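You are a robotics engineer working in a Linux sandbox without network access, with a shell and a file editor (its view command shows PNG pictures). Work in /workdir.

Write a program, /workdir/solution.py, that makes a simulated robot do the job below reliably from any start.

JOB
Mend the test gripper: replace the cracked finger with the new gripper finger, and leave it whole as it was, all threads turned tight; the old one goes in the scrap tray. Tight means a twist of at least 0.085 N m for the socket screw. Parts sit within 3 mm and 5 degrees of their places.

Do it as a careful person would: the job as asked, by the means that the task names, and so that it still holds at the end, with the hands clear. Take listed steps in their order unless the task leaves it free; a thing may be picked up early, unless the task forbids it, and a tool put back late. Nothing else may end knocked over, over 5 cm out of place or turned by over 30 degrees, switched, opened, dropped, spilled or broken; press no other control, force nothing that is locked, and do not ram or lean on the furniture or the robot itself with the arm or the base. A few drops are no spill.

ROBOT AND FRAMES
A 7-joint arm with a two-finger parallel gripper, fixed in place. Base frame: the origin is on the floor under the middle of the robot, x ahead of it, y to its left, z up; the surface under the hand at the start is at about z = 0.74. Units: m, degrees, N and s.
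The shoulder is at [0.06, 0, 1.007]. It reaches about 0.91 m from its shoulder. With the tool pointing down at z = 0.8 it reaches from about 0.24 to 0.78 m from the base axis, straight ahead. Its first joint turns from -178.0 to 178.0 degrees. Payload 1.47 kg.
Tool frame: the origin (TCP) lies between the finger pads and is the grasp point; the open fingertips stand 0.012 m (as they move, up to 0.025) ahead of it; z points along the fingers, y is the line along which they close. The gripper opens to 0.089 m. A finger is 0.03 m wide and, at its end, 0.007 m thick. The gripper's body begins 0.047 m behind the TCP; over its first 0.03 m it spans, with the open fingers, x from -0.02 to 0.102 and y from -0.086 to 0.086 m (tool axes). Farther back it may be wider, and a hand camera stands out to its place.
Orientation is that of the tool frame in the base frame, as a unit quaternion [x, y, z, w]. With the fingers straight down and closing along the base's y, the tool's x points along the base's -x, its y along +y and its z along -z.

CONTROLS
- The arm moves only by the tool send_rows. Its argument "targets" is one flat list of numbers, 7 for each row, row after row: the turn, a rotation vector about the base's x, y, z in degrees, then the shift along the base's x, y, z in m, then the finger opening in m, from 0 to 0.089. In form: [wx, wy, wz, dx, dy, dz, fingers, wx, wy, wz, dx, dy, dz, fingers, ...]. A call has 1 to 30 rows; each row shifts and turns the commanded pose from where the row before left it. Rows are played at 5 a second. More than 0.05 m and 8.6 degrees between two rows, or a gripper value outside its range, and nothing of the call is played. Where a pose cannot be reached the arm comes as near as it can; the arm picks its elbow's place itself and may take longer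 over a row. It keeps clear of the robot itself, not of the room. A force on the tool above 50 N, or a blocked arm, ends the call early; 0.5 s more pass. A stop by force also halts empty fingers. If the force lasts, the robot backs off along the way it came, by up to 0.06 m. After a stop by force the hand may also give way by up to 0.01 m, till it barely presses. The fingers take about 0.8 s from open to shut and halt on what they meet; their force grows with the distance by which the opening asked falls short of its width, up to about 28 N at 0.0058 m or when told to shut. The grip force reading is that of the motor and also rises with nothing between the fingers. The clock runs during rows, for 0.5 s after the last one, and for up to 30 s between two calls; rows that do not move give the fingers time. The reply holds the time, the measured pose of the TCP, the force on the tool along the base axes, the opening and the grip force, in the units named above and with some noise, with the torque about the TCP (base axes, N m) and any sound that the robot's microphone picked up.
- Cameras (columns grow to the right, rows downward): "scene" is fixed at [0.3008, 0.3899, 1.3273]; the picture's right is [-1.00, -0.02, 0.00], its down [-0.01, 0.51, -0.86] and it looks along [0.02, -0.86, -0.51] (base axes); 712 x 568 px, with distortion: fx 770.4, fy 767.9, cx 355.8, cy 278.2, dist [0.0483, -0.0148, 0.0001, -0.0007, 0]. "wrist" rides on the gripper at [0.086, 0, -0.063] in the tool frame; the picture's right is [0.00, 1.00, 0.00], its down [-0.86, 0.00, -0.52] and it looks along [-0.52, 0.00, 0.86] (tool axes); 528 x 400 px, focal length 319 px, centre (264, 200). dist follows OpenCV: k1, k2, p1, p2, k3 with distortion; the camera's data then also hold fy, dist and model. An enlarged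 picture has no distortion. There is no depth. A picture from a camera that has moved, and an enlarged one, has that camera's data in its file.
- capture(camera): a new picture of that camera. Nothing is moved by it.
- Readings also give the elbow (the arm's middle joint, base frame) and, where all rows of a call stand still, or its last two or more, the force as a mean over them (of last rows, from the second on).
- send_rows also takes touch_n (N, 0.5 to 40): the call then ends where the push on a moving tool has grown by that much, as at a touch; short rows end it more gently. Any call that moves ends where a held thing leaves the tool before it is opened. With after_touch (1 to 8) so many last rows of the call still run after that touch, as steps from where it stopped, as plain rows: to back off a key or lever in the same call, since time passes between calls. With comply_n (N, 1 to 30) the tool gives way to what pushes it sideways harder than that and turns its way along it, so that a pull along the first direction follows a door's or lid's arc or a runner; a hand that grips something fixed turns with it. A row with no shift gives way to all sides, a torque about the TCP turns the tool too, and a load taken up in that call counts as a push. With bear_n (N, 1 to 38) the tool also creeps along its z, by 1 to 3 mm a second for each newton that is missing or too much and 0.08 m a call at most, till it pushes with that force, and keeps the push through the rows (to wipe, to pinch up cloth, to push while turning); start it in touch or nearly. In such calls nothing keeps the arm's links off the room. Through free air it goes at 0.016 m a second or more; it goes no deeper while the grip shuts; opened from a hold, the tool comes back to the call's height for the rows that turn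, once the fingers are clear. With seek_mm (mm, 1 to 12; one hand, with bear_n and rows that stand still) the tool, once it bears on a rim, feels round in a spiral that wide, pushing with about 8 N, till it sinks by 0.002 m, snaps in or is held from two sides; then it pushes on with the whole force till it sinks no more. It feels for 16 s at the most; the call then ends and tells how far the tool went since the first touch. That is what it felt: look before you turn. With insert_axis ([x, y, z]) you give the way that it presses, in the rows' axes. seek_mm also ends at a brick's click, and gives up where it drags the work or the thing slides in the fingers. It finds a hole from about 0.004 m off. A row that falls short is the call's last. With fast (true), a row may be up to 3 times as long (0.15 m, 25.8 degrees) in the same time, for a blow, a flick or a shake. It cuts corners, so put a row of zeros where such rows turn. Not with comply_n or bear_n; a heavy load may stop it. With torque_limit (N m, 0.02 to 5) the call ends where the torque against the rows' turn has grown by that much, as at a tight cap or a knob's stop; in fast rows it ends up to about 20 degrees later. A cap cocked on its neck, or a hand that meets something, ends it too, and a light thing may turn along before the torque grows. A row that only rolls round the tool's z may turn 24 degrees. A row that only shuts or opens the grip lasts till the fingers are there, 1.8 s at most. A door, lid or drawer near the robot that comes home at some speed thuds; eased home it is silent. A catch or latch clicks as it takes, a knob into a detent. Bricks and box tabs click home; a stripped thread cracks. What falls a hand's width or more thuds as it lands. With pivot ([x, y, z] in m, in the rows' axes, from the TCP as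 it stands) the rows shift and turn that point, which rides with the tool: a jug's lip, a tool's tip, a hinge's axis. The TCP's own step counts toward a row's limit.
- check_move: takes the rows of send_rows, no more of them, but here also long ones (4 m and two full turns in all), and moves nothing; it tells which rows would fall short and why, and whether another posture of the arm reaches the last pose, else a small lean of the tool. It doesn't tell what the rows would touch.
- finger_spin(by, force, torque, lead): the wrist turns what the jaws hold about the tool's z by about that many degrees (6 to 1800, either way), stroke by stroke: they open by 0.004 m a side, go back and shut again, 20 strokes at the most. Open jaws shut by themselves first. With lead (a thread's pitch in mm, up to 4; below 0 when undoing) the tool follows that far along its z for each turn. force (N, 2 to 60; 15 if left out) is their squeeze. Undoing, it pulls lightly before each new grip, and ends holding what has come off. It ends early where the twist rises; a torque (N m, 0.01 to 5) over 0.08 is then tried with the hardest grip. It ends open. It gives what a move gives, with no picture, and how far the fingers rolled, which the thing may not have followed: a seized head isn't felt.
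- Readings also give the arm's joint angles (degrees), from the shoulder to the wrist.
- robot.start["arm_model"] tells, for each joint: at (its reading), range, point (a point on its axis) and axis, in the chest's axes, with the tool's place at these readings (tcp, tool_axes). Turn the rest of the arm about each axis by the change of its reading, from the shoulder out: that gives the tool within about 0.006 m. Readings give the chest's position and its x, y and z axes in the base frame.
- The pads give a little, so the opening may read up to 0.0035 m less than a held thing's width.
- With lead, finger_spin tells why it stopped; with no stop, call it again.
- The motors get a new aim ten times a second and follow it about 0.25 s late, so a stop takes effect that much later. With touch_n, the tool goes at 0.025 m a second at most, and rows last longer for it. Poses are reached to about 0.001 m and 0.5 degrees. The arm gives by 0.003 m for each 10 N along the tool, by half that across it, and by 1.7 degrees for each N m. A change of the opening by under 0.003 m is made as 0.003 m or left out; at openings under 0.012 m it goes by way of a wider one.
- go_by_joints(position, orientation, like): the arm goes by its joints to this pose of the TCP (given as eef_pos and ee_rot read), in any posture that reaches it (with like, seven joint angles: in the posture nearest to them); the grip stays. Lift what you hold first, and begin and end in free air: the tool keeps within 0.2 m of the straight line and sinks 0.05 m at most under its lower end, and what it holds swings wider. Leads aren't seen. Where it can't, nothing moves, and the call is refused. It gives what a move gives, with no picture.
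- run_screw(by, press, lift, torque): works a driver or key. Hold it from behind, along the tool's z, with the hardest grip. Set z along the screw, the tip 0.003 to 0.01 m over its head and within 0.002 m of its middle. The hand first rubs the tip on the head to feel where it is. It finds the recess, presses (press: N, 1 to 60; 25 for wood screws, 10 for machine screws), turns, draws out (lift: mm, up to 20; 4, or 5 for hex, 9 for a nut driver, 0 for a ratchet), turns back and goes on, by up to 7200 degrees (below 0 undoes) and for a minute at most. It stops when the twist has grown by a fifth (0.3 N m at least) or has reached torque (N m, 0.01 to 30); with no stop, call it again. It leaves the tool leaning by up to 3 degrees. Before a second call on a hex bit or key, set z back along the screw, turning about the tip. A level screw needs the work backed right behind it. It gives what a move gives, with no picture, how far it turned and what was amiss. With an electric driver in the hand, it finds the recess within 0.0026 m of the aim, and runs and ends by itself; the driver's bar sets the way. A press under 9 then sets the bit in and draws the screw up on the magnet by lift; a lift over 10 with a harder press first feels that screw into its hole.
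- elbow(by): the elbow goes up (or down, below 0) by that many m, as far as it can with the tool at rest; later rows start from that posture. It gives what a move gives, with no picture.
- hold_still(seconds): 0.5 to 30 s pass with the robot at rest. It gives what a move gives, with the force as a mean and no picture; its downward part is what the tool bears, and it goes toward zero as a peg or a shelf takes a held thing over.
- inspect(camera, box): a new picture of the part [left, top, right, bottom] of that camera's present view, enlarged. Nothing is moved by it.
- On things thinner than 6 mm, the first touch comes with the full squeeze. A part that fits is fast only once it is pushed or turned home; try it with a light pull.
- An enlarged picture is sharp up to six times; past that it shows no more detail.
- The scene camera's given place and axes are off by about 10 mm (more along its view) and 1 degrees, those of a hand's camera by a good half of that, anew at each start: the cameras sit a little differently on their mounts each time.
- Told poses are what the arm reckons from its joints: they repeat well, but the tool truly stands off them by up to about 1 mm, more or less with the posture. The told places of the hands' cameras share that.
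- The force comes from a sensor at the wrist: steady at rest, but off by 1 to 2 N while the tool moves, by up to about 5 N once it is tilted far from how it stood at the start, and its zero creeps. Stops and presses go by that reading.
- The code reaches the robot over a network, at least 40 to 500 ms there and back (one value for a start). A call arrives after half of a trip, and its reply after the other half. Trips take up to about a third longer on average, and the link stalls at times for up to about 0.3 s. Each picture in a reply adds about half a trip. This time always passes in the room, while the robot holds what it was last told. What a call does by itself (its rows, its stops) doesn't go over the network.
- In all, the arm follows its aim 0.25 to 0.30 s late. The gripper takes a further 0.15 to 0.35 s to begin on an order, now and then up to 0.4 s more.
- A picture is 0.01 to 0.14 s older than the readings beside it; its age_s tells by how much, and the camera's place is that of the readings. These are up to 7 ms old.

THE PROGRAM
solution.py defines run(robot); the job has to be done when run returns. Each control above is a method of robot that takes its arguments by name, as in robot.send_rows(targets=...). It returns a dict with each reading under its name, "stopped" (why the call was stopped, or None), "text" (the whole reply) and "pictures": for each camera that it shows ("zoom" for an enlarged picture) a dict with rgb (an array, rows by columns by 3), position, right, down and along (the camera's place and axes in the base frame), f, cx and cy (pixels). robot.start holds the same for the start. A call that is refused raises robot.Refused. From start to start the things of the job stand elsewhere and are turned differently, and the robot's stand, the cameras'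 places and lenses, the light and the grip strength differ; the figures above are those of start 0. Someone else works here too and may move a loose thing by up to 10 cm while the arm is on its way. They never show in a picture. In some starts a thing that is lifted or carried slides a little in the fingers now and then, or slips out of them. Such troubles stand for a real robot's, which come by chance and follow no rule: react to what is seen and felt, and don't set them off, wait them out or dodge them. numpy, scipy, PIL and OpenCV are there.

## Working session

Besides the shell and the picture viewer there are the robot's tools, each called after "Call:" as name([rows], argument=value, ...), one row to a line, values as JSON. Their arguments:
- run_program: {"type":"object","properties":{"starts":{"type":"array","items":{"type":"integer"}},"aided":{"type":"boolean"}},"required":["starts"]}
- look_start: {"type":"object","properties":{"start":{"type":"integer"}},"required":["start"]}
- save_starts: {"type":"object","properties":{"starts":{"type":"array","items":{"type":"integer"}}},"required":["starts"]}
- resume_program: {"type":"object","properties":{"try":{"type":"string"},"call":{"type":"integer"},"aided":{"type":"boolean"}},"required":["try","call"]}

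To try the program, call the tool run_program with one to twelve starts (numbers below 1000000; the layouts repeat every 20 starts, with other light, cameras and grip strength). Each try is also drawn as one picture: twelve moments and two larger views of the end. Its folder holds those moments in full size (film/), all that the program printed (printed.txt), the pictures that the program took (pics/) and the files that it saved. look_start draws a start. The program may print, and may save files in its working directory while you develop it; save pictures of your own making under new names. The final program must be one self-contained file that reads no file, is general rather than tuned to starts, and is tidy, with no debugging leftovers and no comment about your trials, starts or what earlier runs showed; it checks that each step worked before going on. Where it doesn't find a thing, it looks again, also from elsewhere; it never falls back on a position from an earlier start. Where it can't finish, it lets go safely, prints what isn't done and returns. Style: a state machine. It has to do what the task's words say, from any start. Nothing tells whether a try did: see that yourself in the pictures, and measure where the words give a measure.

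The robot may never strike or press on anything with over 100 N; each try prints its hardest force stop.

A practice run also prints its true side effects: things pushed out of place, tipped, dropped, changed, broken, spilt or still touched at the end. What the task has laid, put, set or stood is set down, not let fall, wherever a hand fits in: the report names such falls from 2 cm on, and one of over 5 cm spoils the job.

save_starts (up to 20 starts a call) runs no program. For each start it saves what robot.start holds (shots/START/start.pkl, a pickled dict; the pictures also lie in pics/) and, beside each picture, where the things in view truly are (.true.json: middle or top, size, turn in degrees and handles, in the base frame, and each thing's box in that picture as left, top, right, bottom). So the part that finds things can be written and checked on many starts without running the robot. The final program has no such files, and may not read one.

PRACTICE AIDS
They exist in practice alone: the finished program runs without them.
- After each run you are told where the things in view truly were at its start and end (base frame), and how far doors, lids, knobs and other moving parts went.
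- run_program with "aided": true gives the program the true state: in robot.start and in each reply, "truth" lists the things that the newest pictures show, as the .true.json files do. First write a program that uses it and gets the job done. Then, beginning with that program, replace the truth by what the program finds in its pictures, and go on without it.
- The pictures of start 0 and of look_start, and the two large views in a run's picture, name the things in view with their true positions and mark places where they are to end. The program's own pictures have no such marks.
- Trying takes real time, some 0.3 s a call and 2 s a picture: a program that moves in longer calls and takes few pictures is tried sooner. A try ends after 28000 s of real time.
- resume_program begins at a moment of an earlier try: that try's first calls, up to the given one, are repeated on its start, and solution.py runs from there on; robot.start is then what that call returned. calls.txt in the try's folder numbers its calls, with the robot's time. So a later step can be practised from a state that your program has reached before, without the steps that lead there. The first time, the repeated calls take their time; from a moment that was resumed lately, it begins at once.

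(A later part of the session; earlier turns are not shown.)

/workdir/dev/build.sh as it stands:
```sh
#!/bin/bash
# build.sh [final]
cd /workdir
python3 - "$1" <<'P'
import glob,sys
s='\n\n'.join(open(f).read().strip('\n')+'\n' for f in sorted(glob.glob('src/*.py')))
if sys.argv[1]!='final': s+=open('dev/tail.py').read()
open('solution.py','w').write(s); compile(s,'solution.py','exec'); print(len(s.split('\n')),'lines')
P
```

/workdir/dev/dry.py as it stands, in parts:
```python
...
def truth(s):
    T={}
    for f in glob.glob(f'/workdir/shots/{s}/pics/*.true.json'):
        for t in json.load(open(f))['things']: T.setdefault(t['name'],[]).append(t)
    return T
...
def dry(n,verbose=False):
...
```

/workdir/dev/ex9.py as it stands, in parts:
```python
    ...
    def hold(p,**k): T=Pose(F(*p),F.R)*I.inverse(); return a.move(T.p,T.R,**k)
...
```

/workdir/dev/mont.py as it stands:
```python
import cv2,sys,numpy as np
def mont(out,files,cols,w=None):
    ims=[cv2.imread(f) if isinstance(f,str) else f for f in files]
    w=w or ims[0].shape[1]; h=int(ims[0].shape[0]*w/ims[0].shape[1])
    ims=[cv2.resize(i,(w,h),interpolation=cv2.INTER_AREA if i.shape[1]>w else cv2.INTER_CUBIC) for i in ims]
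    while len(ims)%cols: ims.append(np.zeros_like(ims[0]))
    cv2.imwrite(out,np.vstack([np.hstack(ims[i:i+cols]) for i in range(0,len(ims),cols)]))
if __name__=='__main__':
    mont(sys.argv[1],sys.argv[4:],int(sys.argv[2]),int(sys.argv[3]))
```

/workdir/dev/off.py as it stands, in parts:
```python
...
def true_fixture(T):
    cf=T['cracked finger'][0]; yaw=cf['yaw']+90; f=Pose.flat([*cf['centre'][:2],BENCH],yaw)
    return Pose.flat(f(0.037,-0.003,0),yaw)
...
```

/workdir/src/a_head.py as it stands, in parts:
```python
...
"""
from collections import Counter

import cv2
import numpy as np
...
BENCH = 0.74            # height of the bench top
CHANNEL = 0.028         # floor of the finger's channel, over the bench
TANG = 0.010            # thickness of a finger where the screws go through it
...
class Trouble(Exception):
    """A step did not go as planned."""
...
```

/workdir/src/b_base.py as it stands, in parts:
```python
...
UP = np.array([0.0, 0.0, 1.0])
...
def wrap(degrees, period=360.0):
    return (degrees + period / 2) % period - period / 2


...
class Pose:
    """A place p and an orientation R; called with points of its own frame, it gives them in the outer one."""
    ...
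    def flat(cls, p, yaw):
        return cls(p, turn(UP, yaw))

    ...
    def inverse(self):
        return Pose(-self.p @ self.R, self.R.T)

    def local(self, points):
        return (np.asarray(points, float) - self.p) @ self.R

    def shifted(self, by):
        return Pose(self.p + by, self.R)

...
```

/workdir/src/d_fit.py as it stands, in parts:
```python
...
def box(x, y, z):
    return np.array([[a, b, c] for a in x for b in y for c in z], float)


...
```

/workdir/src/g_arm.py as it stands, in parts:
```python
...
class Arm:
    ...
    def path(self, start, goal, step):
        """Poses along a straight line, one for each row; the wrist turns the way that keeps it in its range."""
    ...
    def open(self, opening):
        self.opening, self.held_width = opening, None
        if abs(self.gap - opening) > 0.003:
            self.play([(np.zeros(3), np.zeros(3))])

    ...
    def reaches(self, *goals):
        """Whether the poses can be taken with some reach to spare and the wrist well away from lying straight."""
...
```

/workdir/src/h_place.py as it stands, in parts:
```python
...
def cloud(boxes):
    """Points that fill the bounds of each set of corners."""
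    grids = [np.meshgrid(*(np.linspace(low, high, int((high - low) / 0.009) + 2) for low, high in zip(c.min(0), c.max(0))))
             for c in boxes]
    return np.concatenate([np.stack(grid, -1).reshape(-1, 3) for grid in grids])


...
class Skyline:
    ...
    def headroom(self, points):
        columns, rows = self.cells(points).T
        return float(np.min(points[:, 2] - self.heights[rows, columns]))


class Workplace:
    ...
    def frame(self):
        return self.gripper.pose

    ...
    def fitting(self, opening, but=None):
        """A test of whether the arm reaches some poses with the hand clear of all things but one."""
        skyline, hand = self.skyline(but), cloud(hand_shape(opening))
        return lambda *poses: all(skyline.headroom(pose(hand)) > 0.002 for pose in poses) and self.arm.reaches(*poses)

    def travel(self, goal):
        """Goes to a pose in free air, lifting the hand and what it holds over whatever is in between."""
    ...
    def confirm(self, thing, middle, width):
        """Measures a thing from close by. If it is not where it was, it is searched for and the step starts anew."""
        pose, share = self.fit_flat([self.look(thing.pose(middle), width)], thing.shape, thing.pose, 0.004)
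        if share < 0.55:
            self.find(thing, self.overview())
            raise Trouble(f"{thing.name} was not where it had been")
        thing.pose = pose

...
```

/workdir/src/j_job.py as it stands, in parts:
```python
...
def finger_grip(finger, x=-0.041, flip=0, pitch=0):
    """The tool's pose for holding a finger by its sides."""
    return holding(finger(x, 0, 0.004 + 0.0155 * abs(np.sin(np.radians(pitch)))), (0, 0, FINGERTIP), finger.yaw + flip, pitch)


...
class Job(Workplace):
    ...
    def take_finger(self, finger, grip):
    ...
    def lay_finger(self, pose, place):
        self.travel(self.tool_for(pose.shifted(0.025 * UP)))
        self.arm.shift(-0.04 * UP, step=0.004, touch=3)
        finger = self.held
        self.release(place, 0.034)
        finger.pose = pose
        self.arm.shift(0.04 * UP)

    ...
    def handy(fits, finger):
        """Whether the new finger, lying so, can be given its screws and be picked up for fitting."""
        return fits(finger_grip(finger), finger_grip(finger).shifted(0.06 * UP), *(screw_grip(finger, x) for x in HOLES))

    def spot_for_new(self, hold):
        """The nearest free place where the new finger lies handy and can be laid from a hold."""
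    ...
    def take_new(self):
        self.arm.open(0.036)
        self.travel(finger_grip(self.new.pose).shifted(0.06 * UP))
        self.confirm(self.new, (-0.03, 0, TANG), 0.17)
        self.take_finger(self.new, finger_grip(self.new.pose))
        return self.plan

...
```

```bash
cd /workdir; cat src/j_job.py; cat dev/tail.py
```

```text
# ---------------------------------------------------------------- the job

# Where the lettering is in the tool frame, and the tool's heading (from straight out) and pitch.
CALIBRATION_VIEWS = (((0.04, 0, 0.12), 0, 10), ((0.04, 0.06, 0.12), 0, 10), ((0.04, -0.06, 0.12), 0, 10),
                     ((0, 0, 0.11), 85, 25), ((0, 0, 0.10), 85, 0), ((0, 0, 0.05), 0, 0),
                     ((0, 0, 0.09), -85, 0), ((0.04, 0.02, 0.11), -85, 25))
KEY_PITCHES = (0, 10, 15, 20, -10)
SCREW_GRIPS = dict(zip(HOLES, (-0.003, 0.002)))     # where along the pads each screw is held, clear of its neighbours
HOPS = ((0, 0), (1, 0), (-1, 0), (0, 1), (0, -1), (2, 0), (-2, 0))


def first(candidates, test):
    for candidate in candidates:
        if test(candidate):
            return candidate
    raise Trouble("the hand cannot get there")


def finger_grip(finger, x=-0.041, flip=0, pitch=0):
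    """The tool's pose for holding a finger by its sides."""
    return holding(finger(x, 0, 0.004 + 0.0155 * abs(np.sin(np.radians(pitch)))), (0, 0, FINGERTIP), finger.yaw + flip, pitch)


def screw_grip(finger, x):
    """The tool's pose for holding a free screw that stands in a finger."""
    return holding(finger(x, 0, TANG + 0.0012), (SCREW_GRIPS[x], 0, FINGERTIP), finger.yaw)


class Job(Workplace):
    """The state machine. Each state is a method that returns the next one; plan picks it from how things stand."""

    def run(self):
        state, troubles = self.find_gripper, Counter()
        while state:
            try:
                state = state()
            except (Trouble, self.robot.Refused) as trouble:
                print(f"{state.__name__}: {trouble}")
                troubles[state.__name__] += 1
                if isinstance(trouble, Dropped):
                    self.note_loss()
                if troubles[state.__name__] > 4 or state == self.give_up:
                    state = self.give_up if state != self.give_up else None
                elif self.ready:
                    state = self.plan
        print("\n".join(f"not done: {what}" for what in self.left_to_do()) or "done")

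    ready = False

    def screws_that_are(self, *places):
        return [x for x, screw in self.screws.items() if screw.place in places]

    def plan(self):
        if self.held is self.key:
            return self.undo if self.screws_that_are("seated") else self.tighten if self.screws_that_are("started") \
                else self.stow_key
        if self.held:
            return {self.old: self.scrap_old, self.new: self.fit_new}.get(self.held, self.insert_screw)
        if any(thing.place in ("lost", "socket") for thing in self.things):
            return self.give_up
        if self.new.place == "bench" and not self.handy(self.fitting(0.036, but=self.new), self.new.pose):
            return self.turn_new
        if self.screws_that_are("seated", "started"):
            return self.take_key
        if self.screws_that_are("free"):
            return self.take_screw
        if self.old.place == "channel":
            return self.take_old
        return self.take_new if self.new.place == "bench" else self.finish

    def left_to_do(self):
        goals = [(self.old, "tray", "is not in the scrap tray"), (self.new, "channel", "is not fitted"),
                 *((screw, "tight", "is not tight in the new finger") for screw in self.screws.values()),
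                 (self.key, "block", "is not back in its block")]
        return [f"{thing.name} {words}" for thing, place, words in goals if thing.place != place]

    def note_loss(self):
        lost = self.held or self.key
        lost.pose, lost.place = self.held_pose() if self.held else lost.pose, "lost"
        self.held = self.arm.held_width = None

    # ---- getting to know the bench

    def find_gripper(self):
        scene = View(self.robot.capture(camera="scene")["pictures"]["scene"])
        rough, score = search([scene], GRIPPER_MARKS, [0.3, 0], 0.8, 0.012)
        if score < 0.35:
            self.arm.unwind(Pose(turn(UP, 25) @ self.arm.pose.p, tool_down(self.arm.bearing(self.arm.pose.p) + 25)))
            raise Trouble("the test gripper is not to be seen")
        self.arm.unwind(Pose(rough(-0.05, 0, 0.34), tool_down(rough.yaw)))
        self.arm.move(Pose(rough(-0.05, 0, 0.31), tool_down(rough.yaw, 28)))
        self.gripper.pose, score = search([self.look()], GRIPPER_MARKS, rough.p, 0.15, 0.006)
        if score < 0.45:
            raise Trouble("the test gripper is not where it seemed")
        self.backdrop.pose = self.frame
        return self.calibrate

    def calibrate(self):
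        """Works out how the hand's camera sits, from views of the lettering on the test gripper."""
        lettering, views = Pose(self.frame(0.052, 0.034, 0.052), self.frame.R), []
        for ahead, yaw, pitch in CALIBRATION_VIEWS:
            self.travel(holding(lettering.p, ahead, self.arm.bearing(lettering.p) + yaw, pitch))
            views.append(self.look())
        self.eye.error, lettering, misfit = fit_mount(views, lettering)
        self.gripper.pose = Pose.flat(lettering(-0.052, -0.034, 0) * [1, 1, 0] + BENCH * UP, self.frame.yaw)
        if misfit > 0.0008:
            raise Trouble("the views of the lettering do not agree")
        return self.survey

    def survey(self):
        views = self.overview()
        plate, share = self.fit_flat(views, self.gripper.shape, self.frame, 0.005)
        if share < 0.4:
            raise Trouble("the test gripper's plate cannot be made out")
        self.gripper.pose = Pose(self.frame.p, plate.R)
        for thing in (self.tray, self.block, self.new):
            self.find(thing, views)
        sightings = [[along_sight(eye, tip, SEAT - SCREW_LENGTH).p for eye, tip in sights]
                     for sights in self.sight_screws().values()]
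        from_each_side = np.mean(sightings, 0)
        middle = from_each_side.mean(0)
        self.eye.error[3:] += (middle - from_each_side[-1]) @ self.eye.pose.R
        self.gripper.pose = Pose([*middle[:2], BENCH], self.frame.R)
        self.old.pose = self.frame.shifted(CHANNEL * UP)
        for x, screw in self.screws.items():
            screw.pose = Pose(self.frame(x, 0, SEAT - SCREW_LENGTH - BENCH), self.frame.R)
        self.ready = True
        return self.plan

    def sight_screws(self):
        """Looks at the screws in the test gripper from two sides; gives for each its (camera, tip) from either."""
        middle = self.frame(0, 0, SEAT - BENCH)
        sights = {x: [] for x in self.screws_that_are("seated", "free", "started", "tight")}
        for side in sorted((-90, 90), key=lambda side: side * self.arm.wrist):
            self.travel(holding(middle, (0, 0, 0.13), self.frame.yaw + side))
            view = self.look(middle, 0.06)
            for x in sights:
                guess = Pose(self.frame(x, 0, SEAT - SCREW_LENGTH - BENCH + FREE / 2), self.frame.R)
                tip, share = fit_shape([view], screw_shape()[:1], lambda d: guess.shifted([*d, 0]), 2, 0.004)
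                if share < 0.5:
                    raise Trouble(f"{self.screws[x].name} cannot be made out")
                sights[x].append((view.pose.p - (SCREW_LENGTH - HEAD / 2) * UP, tip))
        return sights

    def measure_screws(self):
        """Finds where the screws in the test gripper are; gives how far each stands above its seat."""
        rises = {}
        for x, sights in self.sight_screws().items():
            seated, free = (np.array([along_sight(*sight, SEAT - SCREW_LENGTH + z).p for sight in sights]) for z in (0, FREE))
            apart, closing = np.diff(seated, axis=0)[0], np.diff(free - seated, axis=0)[0]
            share = -apart @ closing / (closing @ closing)
            self.screws[x].pose = Pose(np.mean(seated + share * (free - seated), 0), self.frame.R)
            rises[x] = share * FREE
        return rises

    # ---- the key

    def see_standing_key(self, tip, sunk):
        """Measures how the key stands whose tip is sunk into something at a known point."""
        view = self.eye.look()
        handle, score = search([view], ringed("red", (0.026, 0.007), 0.006, tip[2] + KEY_LENGTH - BENCH),
                               tip, 0.03, 0.002, 180)
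        if score < 0.5:
            raise Dropped("the key does not stand where it was left")
        lean = Rotation.from_rotvec(np.cross(UP, handle.p - tip) / KEY_LENGTH).as_matrix()
        guess = Pose(tip, lean @ turn(UP, self.key.pose.yaw + wrap(handle.yaw - self.key.pose.yaw, 180)))
        shape = self.key.shape + [Part(None, prism(0.006, (-0.002, sunk + 0.004), 8))]
        self.key.pose, _ = fit_shape([view], shape, lambda x: guess.nudged([*x, 0, 0, 0]), 3, 0.004)
        return self.key.pose

    def take_handle(self, grip):
        self.arm.open(0.045)
        self.travel(grip.nudged([0, 0, 0, 0, 0, -0.045]))
        if self.arm.move(grip, step=0.005, touch=5):
            self.arm.shift(0.03 * UP)
            raise Trouble("the fingers met something on their way to the key")
        self.grasp(self.key, HANDLE_WIDTH)

    def stow_pose(self, hold):
        """The key's pose at rest, turned whichever way round a hold reaches it; None if neither does."""
        fits, rest = self.fitting(0.045, but=self.key), self.key_at_rest()
        poses = [Pose.flat(rest.p, rest.yaw + flip) for flip in (0, 180)]
        poses.sort(key=lambda pose: abs(wrap((pose * hold.inverse()).yaw - self.frame.yaw)))
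        return next((pose for pose in poses if fits(*(pose.shifted(z * UP) * hold.inverse() for z in (0, 0.055)))), None)

    def reaches_block(self, hold):
        return self.stow_pose(hold) is not None

    def take_key(self):
        def grip(key):
            fits = self.fitting(0.045, but=self.key)
            grips = [key_grip(key, flip, pitch) for pitch in KEY_PITCHES for flip in (0, 180)]
            return first(grips, lambda pose: fits(pose, pose.shifted(0.055 * UP)))

        self.arm.open(OPEN)
        self.travel(grip(self.key_at_rest()).shifted(0.05 * UP))
        self.confirm(self.block, (0, 0, BLOCK_TOP), 0.15)
        self.key.pose = self.key_at_rest()
        self.take_handle(grip(self.see_standing_key(self.key.pose.p, BLOCK_TOP - KEY_REST)))
        self.arm.shift(self.key.pose.R[:, 2] * 0.036, step=0.01)
        return self.plan

    def undo(self):
        todo = self.screws_that_are("seated")
        driver = Driver(self, self.screws[todo[0]], UNDO)
        driver.enter()
        driver.undo()
        self.screws[todo[0]].place = "free"
        driver.withdraw(homeward=len(todo) == 1)
        return self.plan

    def tighten(self):
        todo = self.screws_that_are("started")
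        driver = Driver(self, self.screws[todo[0]], DO_UP)
        driver.enter()
        driver.do_up()
        self.screws[todo[0]].place = "tight"
        driver.withdraw(homeward=len(todo) == 1)
        return self.plan

    def stow_key(self):
        depth = BLOCK_TOP - KEY_REST
        rest = self.stow_pose(self.hold)
        if rest is None:
            raise Trouble("the block is out of reach")
        self.travel(self.tool_for(rest.shifted(0.05 * UP)))
        self.hold = self.see_held(0.05)
        self.confirm(self.block, (0, 0, BLOCK_TOP), 0.15)
        rest = Pose(self.key_at_rest().p, rest.R)
        for attempt, hop in enumerate(HOPS[:1] + HOPS):
            mouth = rest.shifted(depth * UP + rest.R[:, :2] @ hop * 0.0012)
            if self.lower(mouth) < -0.004:
                self.arm.shift(-depth * UP, step=0.004, touch=4)
                if self.held_pose().p[2] < rest.p[2] + 0.008:
                    self.release("block", 0.045)
                    self.key.pose = rest
                    self.arm.shift(0.05 * UP)
                    return self.plan
                break
            if attempt == 0:
                self.touched_at(mouth.p[2])
            self.arm.shift(0.004 * UP)
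        self.arm.move(self.tool_for(mouth.shifted(0.015 * UP)), step=0.01)
        raise Trouble("the key did not go into its block")

    # ---- the screws

    def take_screw(self):
        for x, rise in self.measure_screws().items():
            if rise < FREE - 0.0018:
                self.screws[x].place = "seated"
                raise Trouble(f"{self.screws[x].name} is still in its thread")
        x = self.screws_that_are("free")[0]
        screw = self.screws[x]
        grip = screw_grip(self.old.pose, x)
        grip = grip.shifted((screw.pose.p - self.old.pose(x, 0, 0)) * [1, 1, 0])
        self.arm.open(0.02)
        self.travel(grip.shifted(0.03 * UP))
        self.arm.settle(grip.shifted(0.013 * UP))
        if self.arm.move(grip, step=0.004, touch=4) and self.arm.pose.p[2] > grip.p[2] + 0.002:
            raise Trouble(f"the fingers met something on their way to {screw.name}")
        self.grasp(screw, HEAD_WIDTH)
        self.hold = Pose(self.hold.p * [1, 0, 1], self.hold.R)
        if self.arm.shift(0.014 * UP, step=0.004, touch=6):
            self.release("seated", 0.02)
            raise Trouble(f"{screw.name} is still in its thread")
        return self.plan

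    def insert_screw(self):
        x = next(x for x, screw in self.screws.items() if screw is self.held)
        fits = self.fitting(HEAD_WIDTH)
        stances = [self.tool_for(Pose.flat(self.new.pose(x - 0.005, y, z), self.new.pose.yaw))
                   for z in (0.032, 0.045, 0.08) for y in (-0.025, 0.025)]
        self.travel(first(stances, fits))
        hold = self.see_held(0.04)
        if np.linalg.norm(hold.p - self.hold.p) > 0.002:
            self.hold = hold
        self.confirm(self.new, (-0.02, 0, TANG), 0.13)
        self.travel(self.tool_for(Pose.flat(self.new.pose(x, 0, 0.03), self.new.pose.yaw)))
        for hop in HOPS:
            mouth = Pose.flat(self.new.pose(x + 0.001 * hop[0], 0.001 * hop[1], TANG), self.new.pose.yaw)
            if self.lower(mouth, 0.003) < -0.0025:
                self.arm.shift(-0.008 * UP, step=0.003, touch=3)
                self.release("new finger", 0.02)
                self.screws[x].pose = None
                self.new.shape = finger_shape("blue", self.screws_that_are("new finger"))
                self.arm.shift(0.03 * UP)
                return self.plan
            self.arm.shift(0.003 * UP)
        self.arm.shift(0.02 * UP)
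        raise Trouble(f"{self.held.name} did not go into the new finger")

    # ---- the fingers

    def take_finger(self, finger, grip):
        self.travel(grip.shifted(0.03 * UP))
        if self.arm.move(grip, step=0.005, touch=5) and self.arm.pose.p[2] > grip.p[2] + 0.003:
            raise Trouble(f"the fingers met something on their way to {finger.name}")
        place = finger.place
        self.grasp(finger, FINGER_WIDTH)
        self.hold = Pose(self.hold.p * [1, 0, 1], self.hold.R)
        if self.arm.shift(0.018 * UP, step=0.005, touch=10):
            self.release(place, 0.034)
            raise Trouble(f"{finger.name} is stuck")

    def lay_finger(self, pose, place):
        self.travel(self.tool_for(pose.shifted(0.025 * UP)))
        self.arm.shift(-0.04 * UP, step=0.004, touch=3)
        finger = self.held
        self.release(place, 0.034)
        finger.pose = pose
        self.arm.shift(0.04 * UP)

    def take_old(self):
        self.arm.open(0.034)
        self.take_finger(self.old, finger_grip(self.old.pose))
        return self.plan

    def scrap_old(self):
        def in_tray():
            yaw = self.frame.yaw + wrap(self.tray.pose.yaw - self.frame.yaw, 180)
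            return Pose.flat(self.tray.pose.p, yaw) * Pose.flat([0.037, -0.002, 0.004], 0)

        self.travel(self.tool_for(in_tray().shifted(0.08 * UP)))
        self.confirm(self.tray, (0, 0, 0.02), 0.25)
        self.hold = self.see_held(0.09)
        self.lay_finger(in_tray(), "tray")
        return self.plan

    @staticmethod
    def handy(fits, finger):
        """Whether the new finger, lying so, can be given its screws and be picked up for fitting."""
        return fits(finger_grip(finger), finger_grip(finger).shifted(0.06 * UP), *(screw_grip(finger, x) for x in HOLES))

    def spot_for_new(self, hold):
        """The nearest free place where the new finger lies handy and can be laid from a hold."""
        fits, skyline = self.fitting(0.036, but=self.new), self.skyline(but=self.new)
        body = cloud([box((-0.11, 0.035), (-0.03, 0.03), [0.001])])
        spots = [self.frame * Pose.flat([x, y, 0], yaw) * Pose.flat([0.037, 0, 0], 0)
                 for x in (-0.07, -0.10, -0.13) for y in (-0.10, -0.14, -0.18) for yaw in range(-90, 91, 30)]
        spots.sort(key=lambda spot: np.linalg.norm(spot.p - self.new.pose.p) + 0.0005 * abs(wrap(spot.yaw - self.frame.yaw)))
        return first(spots, lambda spot: skyline.headroom(spot(body)) > 0 and fits(spot * hold.inverse())
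                     and self.handy(fits, spot))

    def turn_new(self):
        """Lays the new finger where it is handy."""
        def grip():
            fits = self.fitting(0.036, but=self.new)
            grips = [finger_grip(self.new.pose, x, flip, pitch)
                     for pitch in (0, 30) for x in (-0.041, -0.01, 0.012) for flip in (0, 180)]
            return first(grips, lambda pose: fits(pose, pose.shifted(0.06 * UP)))

        self.arm.open(0.036)
        self.travel(grip().shifted(0.06 * UP))
        self.confirm(self.new, (-0.03, 0, TANG), 0.17)
        spot = self.spot_for_new(grip().inverse() * self.new.pose)
        self.take_finger(self.new, grip())
        self.lay_finger(spot, "bench")
        return self.plan

    def take_new(self):
        self.arm.open(0.036)
        self.travel(finger_grip(self.new.pose).shifted(0.06 * UP))
        self.confirm(self.new, (-0.03, 0, TANG), 0.17)
        self.take_finger(self.new, finger_grip(self.new.pose))
        return self.plan

    def fit_new(self):
        seat = self.frame.shifted(CHANNEL * UP)
        self.travel(self.tool_for(Pose(seat(-0.01, -0.055, 0.035), seat.R)))
        hold = self.see_held(0.09)
        if np.linalg.norm(hold.p - self.hold.p) > 0.003:
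            self.hold = hold
            self.lay_finger(self.spot_for_new(hold), "bench")
            raise Trouble("the new finger slid in the hand")
        self.travel(self.tool_for(Pose(seat(-0.001, 0, 0.035), seat.R)))
        for hop in ((-1, 0), (-2, 0.6), (-2, -0.6), (-3, 1.2), (-3, -1.2)):
            if self.lower(Pose(seat(0.001 * hop[0], 0.001 * hop[1], 0), seat.R), 0.013) < 0.0015:
                self.arm.shift(seat.R[:, 0] * 0.001 * (2 - hop[0]), step=0.001, touch=3)
                self.release("channel", 0.034)
                self.new.pose = seat
                self.arm.shift(0.04 * UP)
                for screw in self.screws.values():
                    screw.place = "started"
                self.measure_screws()
                return self.plan
            self.arm.shift(0.004 * UP)
        raise Trouble("the new finger did not go into its channel")

    # ---- the end

    def finish(self):
        for x, rise in self.measure_screws().items():
            if rise > 0.0012:
                self.screws[x].place = "started"
                raise Trouble(f"{self.screws[x].name} is not down on its seat")
        self.travel(Pose(self.frame(-0.08, 0, 0.28), tool_down(self.frame.yaw)))

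    def give_up(self):
        if self.held:
            self.arm.shift(-0.2 * UP, step=0.005, touch=3)
            self.release("bench", 0.045)
        self.arm.shift(0.1 * UP)


def run(robot):
    Job(robot).run()


# ================================================================ dev only
import json, pickle, traceback
DEV = dict(n=0, tag='', T={}, looks=[], fits=[], t=0.0)
NOTE = open('notes.txt', 'w')
def note(*a):
    NOTE.write(f"[{DEV['n']} t{DEV['t']:.0f}] " + ' '.join(str(x) for x in a) + '\n'); NOTE.flush()
def mm(v): return np.round(np.asarray(v) * 1000, 1).tolist()
class Logged:
    def __init__(s, robot):
        s._r = robot; s.start = robot.start; s.Refused = robot.Refused; s.f = open('log.jsonl', 'w')
    def __getattr__(s, name):
        fn = getattr(s._r, name)
        def call(**k):
            r = fn(**k); DEV['n'] += 1; DEV['t'] = r.get('t', DEV['t']); T = {}
            for t in r.get('truth', []) or []: T.setdefault(t['name'], []).append(t)
            DEV['T'].update(T); DEV['last'] = r
            d = {a: b for a, b in r.items() if a != 'pictures'}
            s.f.write(json.dumps({'n': DEV['n'], 'tag': DEV['tag'], 'call': name, 'args': k, 'reply': d}, default=lambda x: np.asarray(x).tolist()) + '\n'); s.f.flush()
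            for l in r.get('text', '').split('\n'):
                if 'heard' in l: note('  ', l[:80])
            return r
        return call
_look = Eye.look
def look(self, at=None, width=None):
    v = _look(self, at, width); v.n = DEV['n']; p = list(DEV['last']['pictures'].values())[0]
    DEV['looks'].append(dict(n=v.n, tag=DEV['tag'], cam={k: x for k, x in p.items() if k != 'rgb'}, cal=self.error.copy(), tool=(self.arm.pose.p, self.arm.pose.R), gap=self.arm.gap, truth=DEV['last'].get('truth'),
                             hold=(JOB.held.name, JOB.hold.p, JOB.hold.R) if JOB.held else None, frame=(JOB.frame.p, JOB.frame.R) if JOB.frame else None))
    return v
Eye.look = look
_fit = fit_shape
def fit_shape(views, parts, place, count, reach, prior=None):
    pose, share = _fit(views, parts, place, count, reach, prior)
    DEV['fits'].append(dict(n=DEV['n'], tag=DEV['tag'], share=share, pose=(pose.p, pose.R), px=[(v.n, np.concatenate([v.project(pose(p)) for _, p, _ in outline(v, pose, parts)] + [np.zeros((0, 2))]).astype(np.float16)) for v in views]))
    DEV['share'] = share
    return pose, share
_search = search
def search(views, marks, *a, **k):
    pose, score = _search(views, marks, *a, **k); DEV['score'] = score
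    if len(views) > 1 or marks is GRIPPER_MARKS: note('  search', marks[0][0], round(score, 2))
    return pose, score
_mount = fit_mount
def fit_mount(*a):
    r = _mount(*a); note('  cal', mm(r[0]), 'worst', mm(r[2]), 'z', mm(r[1].p[2])); return r
def spy(cls, name, after=None):
    fn = getattr(cls, name)
    def call(self, *a, **k):
        r = fn(self, *a, **k)
        try: note('  ', name, after(self, r, *a) if after else '')
        except Exception as e: note('  ', name, 'spy failed', repr(e))
        return r
    setattr(cls, name, call)
def state(name):
    fn = getattr(Job, name)
    def call(self):
        DEV['tag'] = name
        if name != 'plan': note(name.upper())
        try: return fn(self)
        except Exception as e: note('!!', type(e).__name__, e); raise
    call.__name__ = name; setattr(Job, name, call)
lean = lambda R: np.round(np.degrees(R[:2, 2]), 1).tolist()
def true_hold(job):
    n = {'the hex key': 'hex key', 'the new finger': 'gripper finger', 'the cracked finger': 'cracked finger'}.get(job.held.name, 'socket screw')
    if n not in DEV['T']: return ''
    c = min((np.array(t['centre']) for t in DEV['T'][n]), key=lambda c: np.linalg.norm(c - job.arm.pose.p))
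    return f'true centre {mm(job.arm.pose.local(c))}'
spy(Workplace, 'see_held', lambda s, r, *a: f"{mm(r.p)} was {mm(s.hold.p)} lean {lean(r.R)} q{max(f['share'] for f in DEV['fits'][-4:]):.2f} {true_hold(s)}")
spy(Workplace, 'lower', lambda s, r, *a: mm(r))
spy(Workplace, 'touched_at', lambda s, r, *a: mm(s.hold.p))
spy(Workplace, 'confirm', lambda s, r, t, *a: f"{t.name} {mm(s.frame.local(t.pose.p))} y{wrap(t.pose.yaw - s.frame.yaw):.1f} q{DEV['share']:.2f}")
spy(Workplace, 'find', lambda s, r, t, *a: f"{t.name} {mm(s.frame.local(t.pose.p))} y{wrap(t.pose.yaw - s.frame.yaw):.1f} q{[round(f['share'], 2) for f in DEV['fits'][-2:]]}")
spy(Job, 'measure_screws', lambda s, r: f"{[mm(s.frame.local(s.screws[x].pose.p) - [x, 0, 0.023]) for x in r]} q{[round(f['share'], 2) for f in DEV['fits'][-2 * len(r):]]} yaw {s.frame.yaw:.2f}")
spy(Job, 'sight_screws', lambda s, r: f"{[[mm(s.frame.local(along_sight(*q, SEAT - SCREW_LENGTH).p) - [x, 0, 0.023])[:2] for q in r[x]] for x in r]}")
spy(Job, 'see_standing_key', lambda s, r, *a: f"lean {lean(r.R)} s{DEV['score']:.2f} q{DEV['share']:.2f} true tilt {DEV['T'].get('hex key', [{}])[0].get('tilt')}")
spy(Driver, 'swing', lambda s, r, *a: f"{a} stiff {r} tip {mm((s.work.held_pose().p - s.top) @ s.work.frame.R)} F{s.arm.force.tolist()}")
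spy(Driver, 'stroke', lambda s, r, *a: f"stiff {r} turned {s.turned:.0f} tip {mm(s.work.held_pose().p - s.socket())} F{s.arm.force.tolist()} T{s.arm.torque[2]}")
spy(Driver, 'do_up', lambda s, r: f"T{s.arm.torque[2]}")
for name in [n for n, f in vars(Job).items() if callable(f) and getattr(f, '__code__', None) and f.__code__.co_argcount == 1 and n not in ('screws_that_are', 'run', 'left_to_do', 'note_loss', 'measure_screws', 'sight_screws') and f.__name__ != 'call']: state(name)
def run(robot):
    global JOB
    JOB = Job(Logged(robot))
    try: JOB.run()
    except Exception: print(traceback.format_exc()[-330:])
    finally: pickle.dump({k: DEV[k] for k in ('looks', 'fits')}, open('meta.pkl', 'wb')); print('t', DEV['t'], 'calls', DEV['n'])
```

```bash
cd /workdir; cat dev/dry.py; cat dev/fv.py; cat dev/lg.py; nproc; free -g
```

```text
# kinematic dry run: vision and touch are stubbed; checks the flow, reach and clearances for all layouts
exec(open('/workdir/dev/off.py').read())
import traceback
def truth(s):
    T={}
    for f in glob.glob(f'/workdir/shots/{s}/pics/*.true.json'):
        for t in json.load(open(f))['things']: T.setdefault(t['name'],[]).append(t)
    return T
KEYS={1:None,4:(0.1476,-0.1394,-89.7),6:(0.05,-0.16,-80),9:(0.1,-0.17,-90),10:(0.05,-0.16,-90),12:(0.05,-0.16,-90),16:(0.084,-0.163,-94),19:(0.1,-0.16,-90)}
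class Bot:
    class Refused(Exception): pass
    def __init__(s,n):
        s.start=pickle.load(open(f'/workdir/shots/{n}/start.pkl','rb')); s.P=Pose(s.start['eef_pos'],Rotation.from_quat(s.start['ee_rot']).as_matrix()); s.gap=0.089; s.t=0; s.bad=[]; s.free=True; s.tq=0
    def reply(s,stop=None):
        q=s.job.arm.posture(s.P) if not s.free else None
        w=q[6] if q is not None else wrap(s.job.arm.bearing(s.P.p)-s.P.yaw)
        return {'eef_pos':s.P.p,'ee_rot':Rotation.from_matrix(s.P.R).as_quat(),'ft_force':[0,0,0],'wrist_torque':[0,0,s.tq],'finger_gap':s.gap,'joint angles':[0]*6+[w],'stopped':stop,'text':''}
    def go_by_joints(s,position,orientation,like): s.P=Pose(position,Rotation.from_quat(orientation).as_matrix()); s.free=False; return s.reply()
    def capture(s,camera): return {'pictures':s.start['pictures']}
    def send_rows(s,targets,pivot=None,**k):
        rows=np.reshape(targets,(-1,7)); assert 1<=len(rows)<=30; s.t+=len(rows)*0.2+1.1; j=s.job; stop=None; s.tq=0
        piv=s.P.p+pivot if pivot else None
        for r in rows:
            roll=np.linalg.norm(np.cross(r[:3],s.P.R[:,2]))<0.1 and not r[3:6].any()
            assert np.linalg.norm(r[:3])<=(24.01 if roll else 8.6) and np.linalg.norm(r[3:6])<=0.05,r
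            R=Rotation.from_rotvec(r[:3],degrees=True).as_matrix(); s.P=Pose((s.P.p if piv is None else piv+R@(s.P.p-piv))+r[3:6],R@s.P.R)
            if not s.free and not roll:
                q=j.arm.posture(s.P)
                if q is None or q[5]<5 or abs(q[6])>176: s.bad.append((s.tag,np.round(j.frame.local(s.P.p),3).tolist() if j.frame else 0,None if q is None else np.round(q[4:]).tolist()))
        s.gap=rows[-1,6] or s.width
        if 'bear_n' in k and pivot: s.P=s.P.shifted(UP*(s.drv.top[2]-SOCKET-j.held_pose().p[2]+j.arm.pose.p[2]-s.P.p[2]))
        if k.get('torque_limit')==0.12 and not pivot and s.drv.turned>1700: stop='asked'; s.tq=0.25
        if 'touch_n' in k and s.tag=='stow_key' and s.P.p[2]<j.arm.pose.p[2]-0.02: s.P=s.P.shifted(0.006*UP)
        return s.reply(stop)
def dry(n,verbose=False):
    T=truth(n); F=true_fixture(T); bot=Bot(n); j=bot.job=Job(bot); j.gripper.pose=j.backdrop.pose=F
    t=T['gripper finger'][0]; P=Pose.flat([*t['centre'][:2],BENCH],t['yaw']+90); NF=Pose(P(0.037,-0.003,0),P.R)
    if 'hex key' in T: k=T['hex key'][0]; B=Pose.flat([*k['centre'][:2],BENCH],k['yaw']); B=Pose(B(-KEY_HOLE,0,0),B.R)
    else: B=F*Pose.flat([*KEYS[n][:2],0],KEYS[n][2])
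    G=globals()
    def search(views,marks,around,*a):
        m=marks[0][0]
        if marks is GRIPPER_MARKS: return F,1
        if m=='red' and len(views)==1: return Pose.flat(around,j.key.pose.yaw),1
        return {'blue':NF,'cream':B,'red':F*Pose.flat([-0.021,0.204,0],0)}[m],1
    G['search']=search
    def fit(views,parts,place,count,*a):
        if count==2:
            g=place(np.zeros(2)); x=min(HOLES,key=lambda x:abs(F.local(g.p)[0]-x)); up=FREE*(j.screws[x].place in('free','started'))
            return along_sight(views[0].pose.p-0.018*UP,g.shifted((up-FREE/2)*UP),g.p[2]),1
        return place(np.zeros(count)),1
    G['fit_shape']=fit; G['fit_mount']=lambda v,g:(np.zeros(6),g,0)
    class V: pass
    def look(at=None,width=None): v=V(); v.hand=[]; v.pose=j.eye.pose; return v
    j.eye.look=look
    grasp=j.grasp
    def g(thing,width):
        bot.width=width; grasp(thing,width)
    j.grasp=g
    lower=j.lower
    def lo(pose,start=0.005):
        r=lower(pose,start)
        if bot.tag in('undo','tighten','fit_new'): bot.P=bot.P.shifted(-r*UP); j.arm.note(bot.reply()); return 0
        return r
    j.lower=lo
    class D(Driver0):
        def __init__(s,*a): super().__init__(*a); bot.drv=s
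    G['Driver']=D; seq=[]
    state=j.find_gripper
    try:
        while state:
            bot.tag=state.__name__; state=state()
            if bot.tag!='plan': seq.append(bot.tag)
            if bot.tag=='take_key': seq.append(f"<{np.degrees(np.arcsin(j.hold.R[0,2])):.0f},{wrap(j.arm.pose.yaw-F.yaw):.0f}>")
            if bot.tag=='turn_new': seq.append(f"<{np.round(F.local(j.new.pose.p),2)[:2]},{wrap(j.new.pose.yaw-F.yaw):.0f}>")
            if len(seq)>40: break
    except Trouble as e: seq.append(f'!! {bot.tag} {e}')
    except Exception: print(traceback.format_exc()[-600:])
    print(n,f't{bot.t:.0f}',' '.join(x for x in seq if x[0] in '<!' or x in('finish','turn_new','give_up')),j.left_to_do(),len(bot.bad),bot.bad[:3])
Driver0=Driver
for n in map(int,sys.argv[1:]) if sys.argv[1:] else range(20): dry(n)
# fv.py RUN cols width n1 n2 ... : draws the last fit made with the picture of call n (n+ = best fit)
exec(open('/workdir/dev/off.py').read())
def picture(run,n):
    m=pickle.load(open(f'/workdir/runs/{run}/meta.pkl','rb')); i=[l['n'] for l in m['looks']].index(n)
    return cv2.imread([f for f in sorted(glob.glob(f'/workdir/runs/{run}/pics/*.png'),key=lambda f:int(f.split('/')[-1].split('_')[0])) if '/000_' not in f and 'scene' not in f][i])
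def view(run,n):
    m=pickle.load(open(f'/workdir/runs/{run}/meta.pkl','rb')); l=[l for l in m['looks'] if l['n']==n][0]
    v=View(dict(l['cam'],rgb=picture(run,n)[:,:,::-1]),l['cal']); v.tool=Pose(*l['tool']); v.meta=l; v.T={}
    v.hand=[Part(None,v.tool(b)) for b in hand_shape(l['gap'])[:6]]
    for t in l['truth'] or []: v.T.setdefault(t['name'],[]).append(t)
    return v
if __name__=='__main__':
    ims=[]; run=sys.argv[1]
    for a in sys.argv[4:]:
        if ':' in a: run,a=a.split(':')
        m=pickle.load(open(f'/workdir/runs/{run}/meta.pkl','rb'))
        n=int(a); im=cv2.resize(picture(run,n),None,fx=2,fy=2,interpolation=cv2.INTER_CUBIC)
        fs=[(f['share'],px) for f in m['fits'] for k,px in f['px'] if k==n]
        if fs:
            for q in np.float32(fs[-1][1]): cv2.circle(im,tuple(int(round((c+0.5)*2-0.5)) for c in q),2,(0,255,255),-1)
        cv2.putText(im,f"{run[4:]} {n} {fs[-1][0]:.2f}" if fs else f'{run[4:]} {n}',(8,36),0,1.2,(255,0,255),2); ims.append(im)
    mont('/workdir/dev/m.png',ims,int(sys.argv[2]),int(sys.argv[3]))
import json,sys,numpy as np
from scipy.spatial.transform import Rotation as Rot
run=sys.argv[1]; a,b=int(sys.argv[2]),int(sys.argv[3]); names=sys.argv[4:] 
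for l in open(f'/workdir/runs/{run}/log.jsonl'):
    e=json.loads(l); r=e['reply']
    if not a<=e['n']<=b or 'eef_pos' not in r: continue
    R=Rot.from_quat(r['ee_rot']).as_matrix(); p=np.array(r['eef_pos'])
    opt={k:v for k,v in e['args'].items() if k not in('targets','position','orientation','like')}
    s=f"{e['n']} {e['tag'][:12]} t{r['t']} r{len(e['args'].get('targets',[]))//7} {' '.join(f'{k[:4]}={v}' for k,v in opt.items())} p{np.round(p*1000,1).tolist()} y{np.degrees(np.arctan2(R[1,0],R[0,0])):.0f} F{r['ft_force']} T{r['wrist_torque']} g{r['finger_gap']*1000:.1f}"
    for t in r.get('truth',[]):
        for n in names:
            if n=='q': continue
            if n.lstrip('@') in t['name']:
                c=np.array(t['centre']); s+=f" |{t['name'][:5]} {np.round(((c-p)@R if n[0]=='@' else c)*1000).astype(int).tolist()} y{t['yaw']:.0f} t{t['tilt']}"
    if 'q' in names: s+=' q'+str(r['joint angles'])
    odd=[x for x in r['text'].split('\n') if not x.startswith(('t:','eef_pos','ee_rot','ft_force','mean force','wrist_torque','finger_gap','grip_force','joint angles','elbow','joints allow','chest'))]
    print(s,' '.join(odd)[:int(__import__('os').environ.get('W',90))])
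2
               total        used        free      shared  buff/cache   available
Mem:               3           0           3           0           0           3
Swap:              0           0           0
```

```bash
cd /workdir; dev/build.sh; cat dev/off.py | head -40; python3 dev/dry.py 5 15; cat > /tmp/t15.py <<'E'
exec(open('/workdir/dev/dry.py').read().split("for n in map")[0])
for n in (2,5,6,12,15,18):
    T=truth(n); F=true_fixture(T)
    t=T['gripper finger'][0]; P=Pose.flat([*t['centre'][:2],BENCH],t['yaw']+90); NF=Pose(P(0.037,-0.003,0),P.R)
    k=T.get('hex key',[None])[0]
    print(n,'F',np.round(F.p,3),round(F.yaw),'r',np.round(np.hypot(*(F.p[:2]-[0.06,0])),3),'new',np.round(F.local(NF.p),3),round(wrap(NF.yaw-F.yaw)),'r',np.round(np.hypot(*(NF.p[:2]-[0.06,0])),3),'key',k and np.round(F.local(k['centre']),3))
E
python3 /tmp/t15.py
```

```text
1526 lines
# offline helpers
import glob,sys,pickle,json,time
for f in sorted(glob.glob('/workdir/src/*.py')): exec(open(f).read())
sys.path.insert(0,'/workdir/dev')
from mont import mont
def true_fixture(T):
    cf=T['cracked finger'][0]; yaw=cf['yaw']+90; f=Pose.flat([*cf['centre'][:2],BENCH],yaw)
    return Pose.flat(f(0.037,-0.003,0),yaw)
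def load(run,n,cal=None):
    r=pickle.load(open(f'{run}/{n}.pkl','rb')); cam,p=list(r['pictures'].items())[0]
    v=View(p,(r.get('cal',np.zeros(6)) if cal is None else cal) if p['position'][2]<1.25 else np.zeros(6))
    v.tool=Pose(*r['tool']) if 'tool' in r else None; v.gap=r.get('gap'); v.T={}
    if v.tool is not None and v.gap is not None: v.hand=[Part(None,v.tool(b)) for b in hand_shape(v.gap)[:6]]
    for t in r.get('truth') or []: v.T.setdefault(t['name'],[]).append(t)
    return v
def draw(v,pose=None,parts=(),k=2,hand=False):
    im=cv2.resize(np.clip(v.rgb[:,:,::-1],0,255).astype(np.uint8),None,fx=k,fy=k,interpolation=cv2.INTER_CUBIC)
    if pose is not None:
        for look,pts,n in outline(v,pose,parts):
            for q in v.project(pose(pts)) if len(pts) else []: cv2.circle(im,tuple(int(round((c+0.5)*k-0.5)) for c in q),1,(0,255,255),-1)
    for h in v.hand if hand else []: cv2.polylines(im,[np.int32((cv2.convexHull(np.float32(v.project(h.corners)))+0.5)*k)],True,(255,0,255),1)
    return im
5 t698 turn_new <[-0.1  -0.16],30> <0,4> <-0,4> finish [] 4 [('turn_new', [-0.11, -0.162, 0.055], [-112.0, 2.0, 115.0]), ('turn_new', [-0.114, -0.166, 0.055], [14.0, -17.0, -6.0]), ('turn_new', [-0.118, -0.169, 0.056], [-16.0, -17.0, 7.0])]
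15 t53 !! turn_new the hand cannot get there ['the cracked finger is not in the scrap tray', 'the new finger is not fitted', 'the front screw is not tight in the new finger', 'the rear screw is not tight in the new finger'] 0 []
2 F [0.417 0.326 0.74 ] 45 r 0.484 new [-0.142 -0.11   0.   ] 158 r 0.366 key [ 0.04  -0.179  0.057]
5 F [0.417 0.397 0.74 ] 45 r 0.534 new [-0.071 -0.192  0.   ] -81 r 0.491 key [ 0.    -0.167  0.057]
6 F [0.453 0.432 0.74 ] 45 r 0.584 new [-0.081 -0.157  0.   ] -12 r 0.519 key None
12 F [0.453 0.362 0.74 ] 45 r 0.535 new [-0.129  0.052  0.   ] 72 r 0.406 key None
15 F [0.559 0.326 0.74 ] 45 r 0.596 new [-0.128 -0.165  0.   ] -41 r 0.538 key [-0.049 -0.197  0.057]
18 F [ 0.476 -0.164  0.74 ] 0 r 0.447 new [-0.05  -0.158  0.   ] -49 r 0.487 key [ 0.048 -0.203  0.057]
```

```bash
cd /workdir; python3 - <<'E'
import re
p='src/j_job.py'; s=open(p).read()
a=s.index('    def spot_for_new(self, hold):'); b=s.index('    def take_new(self):')
s=s[:a]+'''    def spot_for_new(self, hold, source):
        """The nearest free place where the new finger lies handy and can be laid from a hold; None if there is none."""
        fits, skyline = self.fitting(0.036, but=self.new), self.skyline(but=self.new)
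        body = cloud([box((-0.11, 0.035), (-0.02, 0.025), [0.001])])
        spots = [self.frame * Pose.flat([x, y, 0], yaw) * Pose.flat([0.037, 0, 0], 0) for yaw in range(-90, 91, 30)
                 for x in np.arange(-0.17, 0.0, 0.03) for y in np.arange(-0.25, 0.2, 0.03)]
        spots.sort(key=lambda spot: np.linalg.norm(spot.p - source.p) + 0.0005 * abs(wrap(spot.yaw - self.frame.yaw)))
        for spot in spots:
            if self.frame.local(spot(body))[:, 0].min() > BENCH_EDGE and skyline.headroom(spot(body)) > 0:
                way = self.arm.path(source * hold.inverse(), spot * hold.inverse(), 0.05)
                if fits(way[-1]) and self.handy(fits, spot) and self.arm.reaches(*way[::2]):
                    return spot
        return None

    def turn_new(self):
        """Lays the new finger where it is handy."""
        def choose():
            fits, lying = self.fitting(0.036, but=self.new), self.new.pose
            for pitch, x, flip in product((0, 15, 30), (-0.041, -0.01, 0.012), (0, 180)):
                grip = finger_grip(lying, x, flip, pitch)
                spot = fits(grip, grip.shifted(0.06 * UP)) and self.spot_for_new(grip.inverse() * lying, lying)
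                if spot:
                    return grip, spot
            raise Trouble("the hand cannot get at the new finger")

        self.arm.open(0.036)
        self.travel(choose()[0].shifted(0.06 * UP))
        self.confirm(self.new, (-0.03, 0, TANG), 0.17)
        grip, spot = choose()
        self.take_finger(self.new, grip)
        self.lay_finger(spot, "bench")
        return self.plan

'''+s[b:]
s=s.replace('self.lay_finger(self.spot_for_new(hold), "bench")','self.lay_finger(self.spot_for_new(hold, self.new.pose), "bench")')
open(p,'w').write(s)
p='src/a_head.py'; s=open(p).read()
s=s.replace('from collections import Counter\n','from collections import Counter\nfrom itertools import product\n')
s=s.replace("CHANNEL = 0.028 ","BENCH_EDGE = -0.21       # how far the bench surely reaches in front of the test gripper's screws\nCHANNEL = 0.028 ").replace("BENCH_EDGE = -0.21       #","BENCH_EDGE = -0.21      #")
open(p,'w').write(s)
E
time python3 dev/dry.py 2 5 6 12 15 18
```

```text
2 t702 turn_new <[-0.14 -0.11],-90> <-0,31> <-0,31> finish [] 0 []
5 t701 turn_new <[-0.09 -0.22],-60> <0,4> <-0,4> finish [] 0 []
6 t700 turn_new <[-0.07 -0.13],0> <-0,10> <-0,10> finish [] 0 []
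12 t708 turn_new <[-0.17  0.06],90> <0,-0> <-0,0> finish [] 0 []
15 t705 turn_new <[-0.12 -0.13],60> <0,-3> <-0,-3> finish [] 0 []
18 t695 turn_new <[-0.04 -0.16],0> <0,12> <-0,12> finish [] 0 []
real	0m10.789s
user	0m10.892s
sys	0m0.060s
```

```bash
cd /workdir; dev/build.sh
```

```text
1535 lines
```

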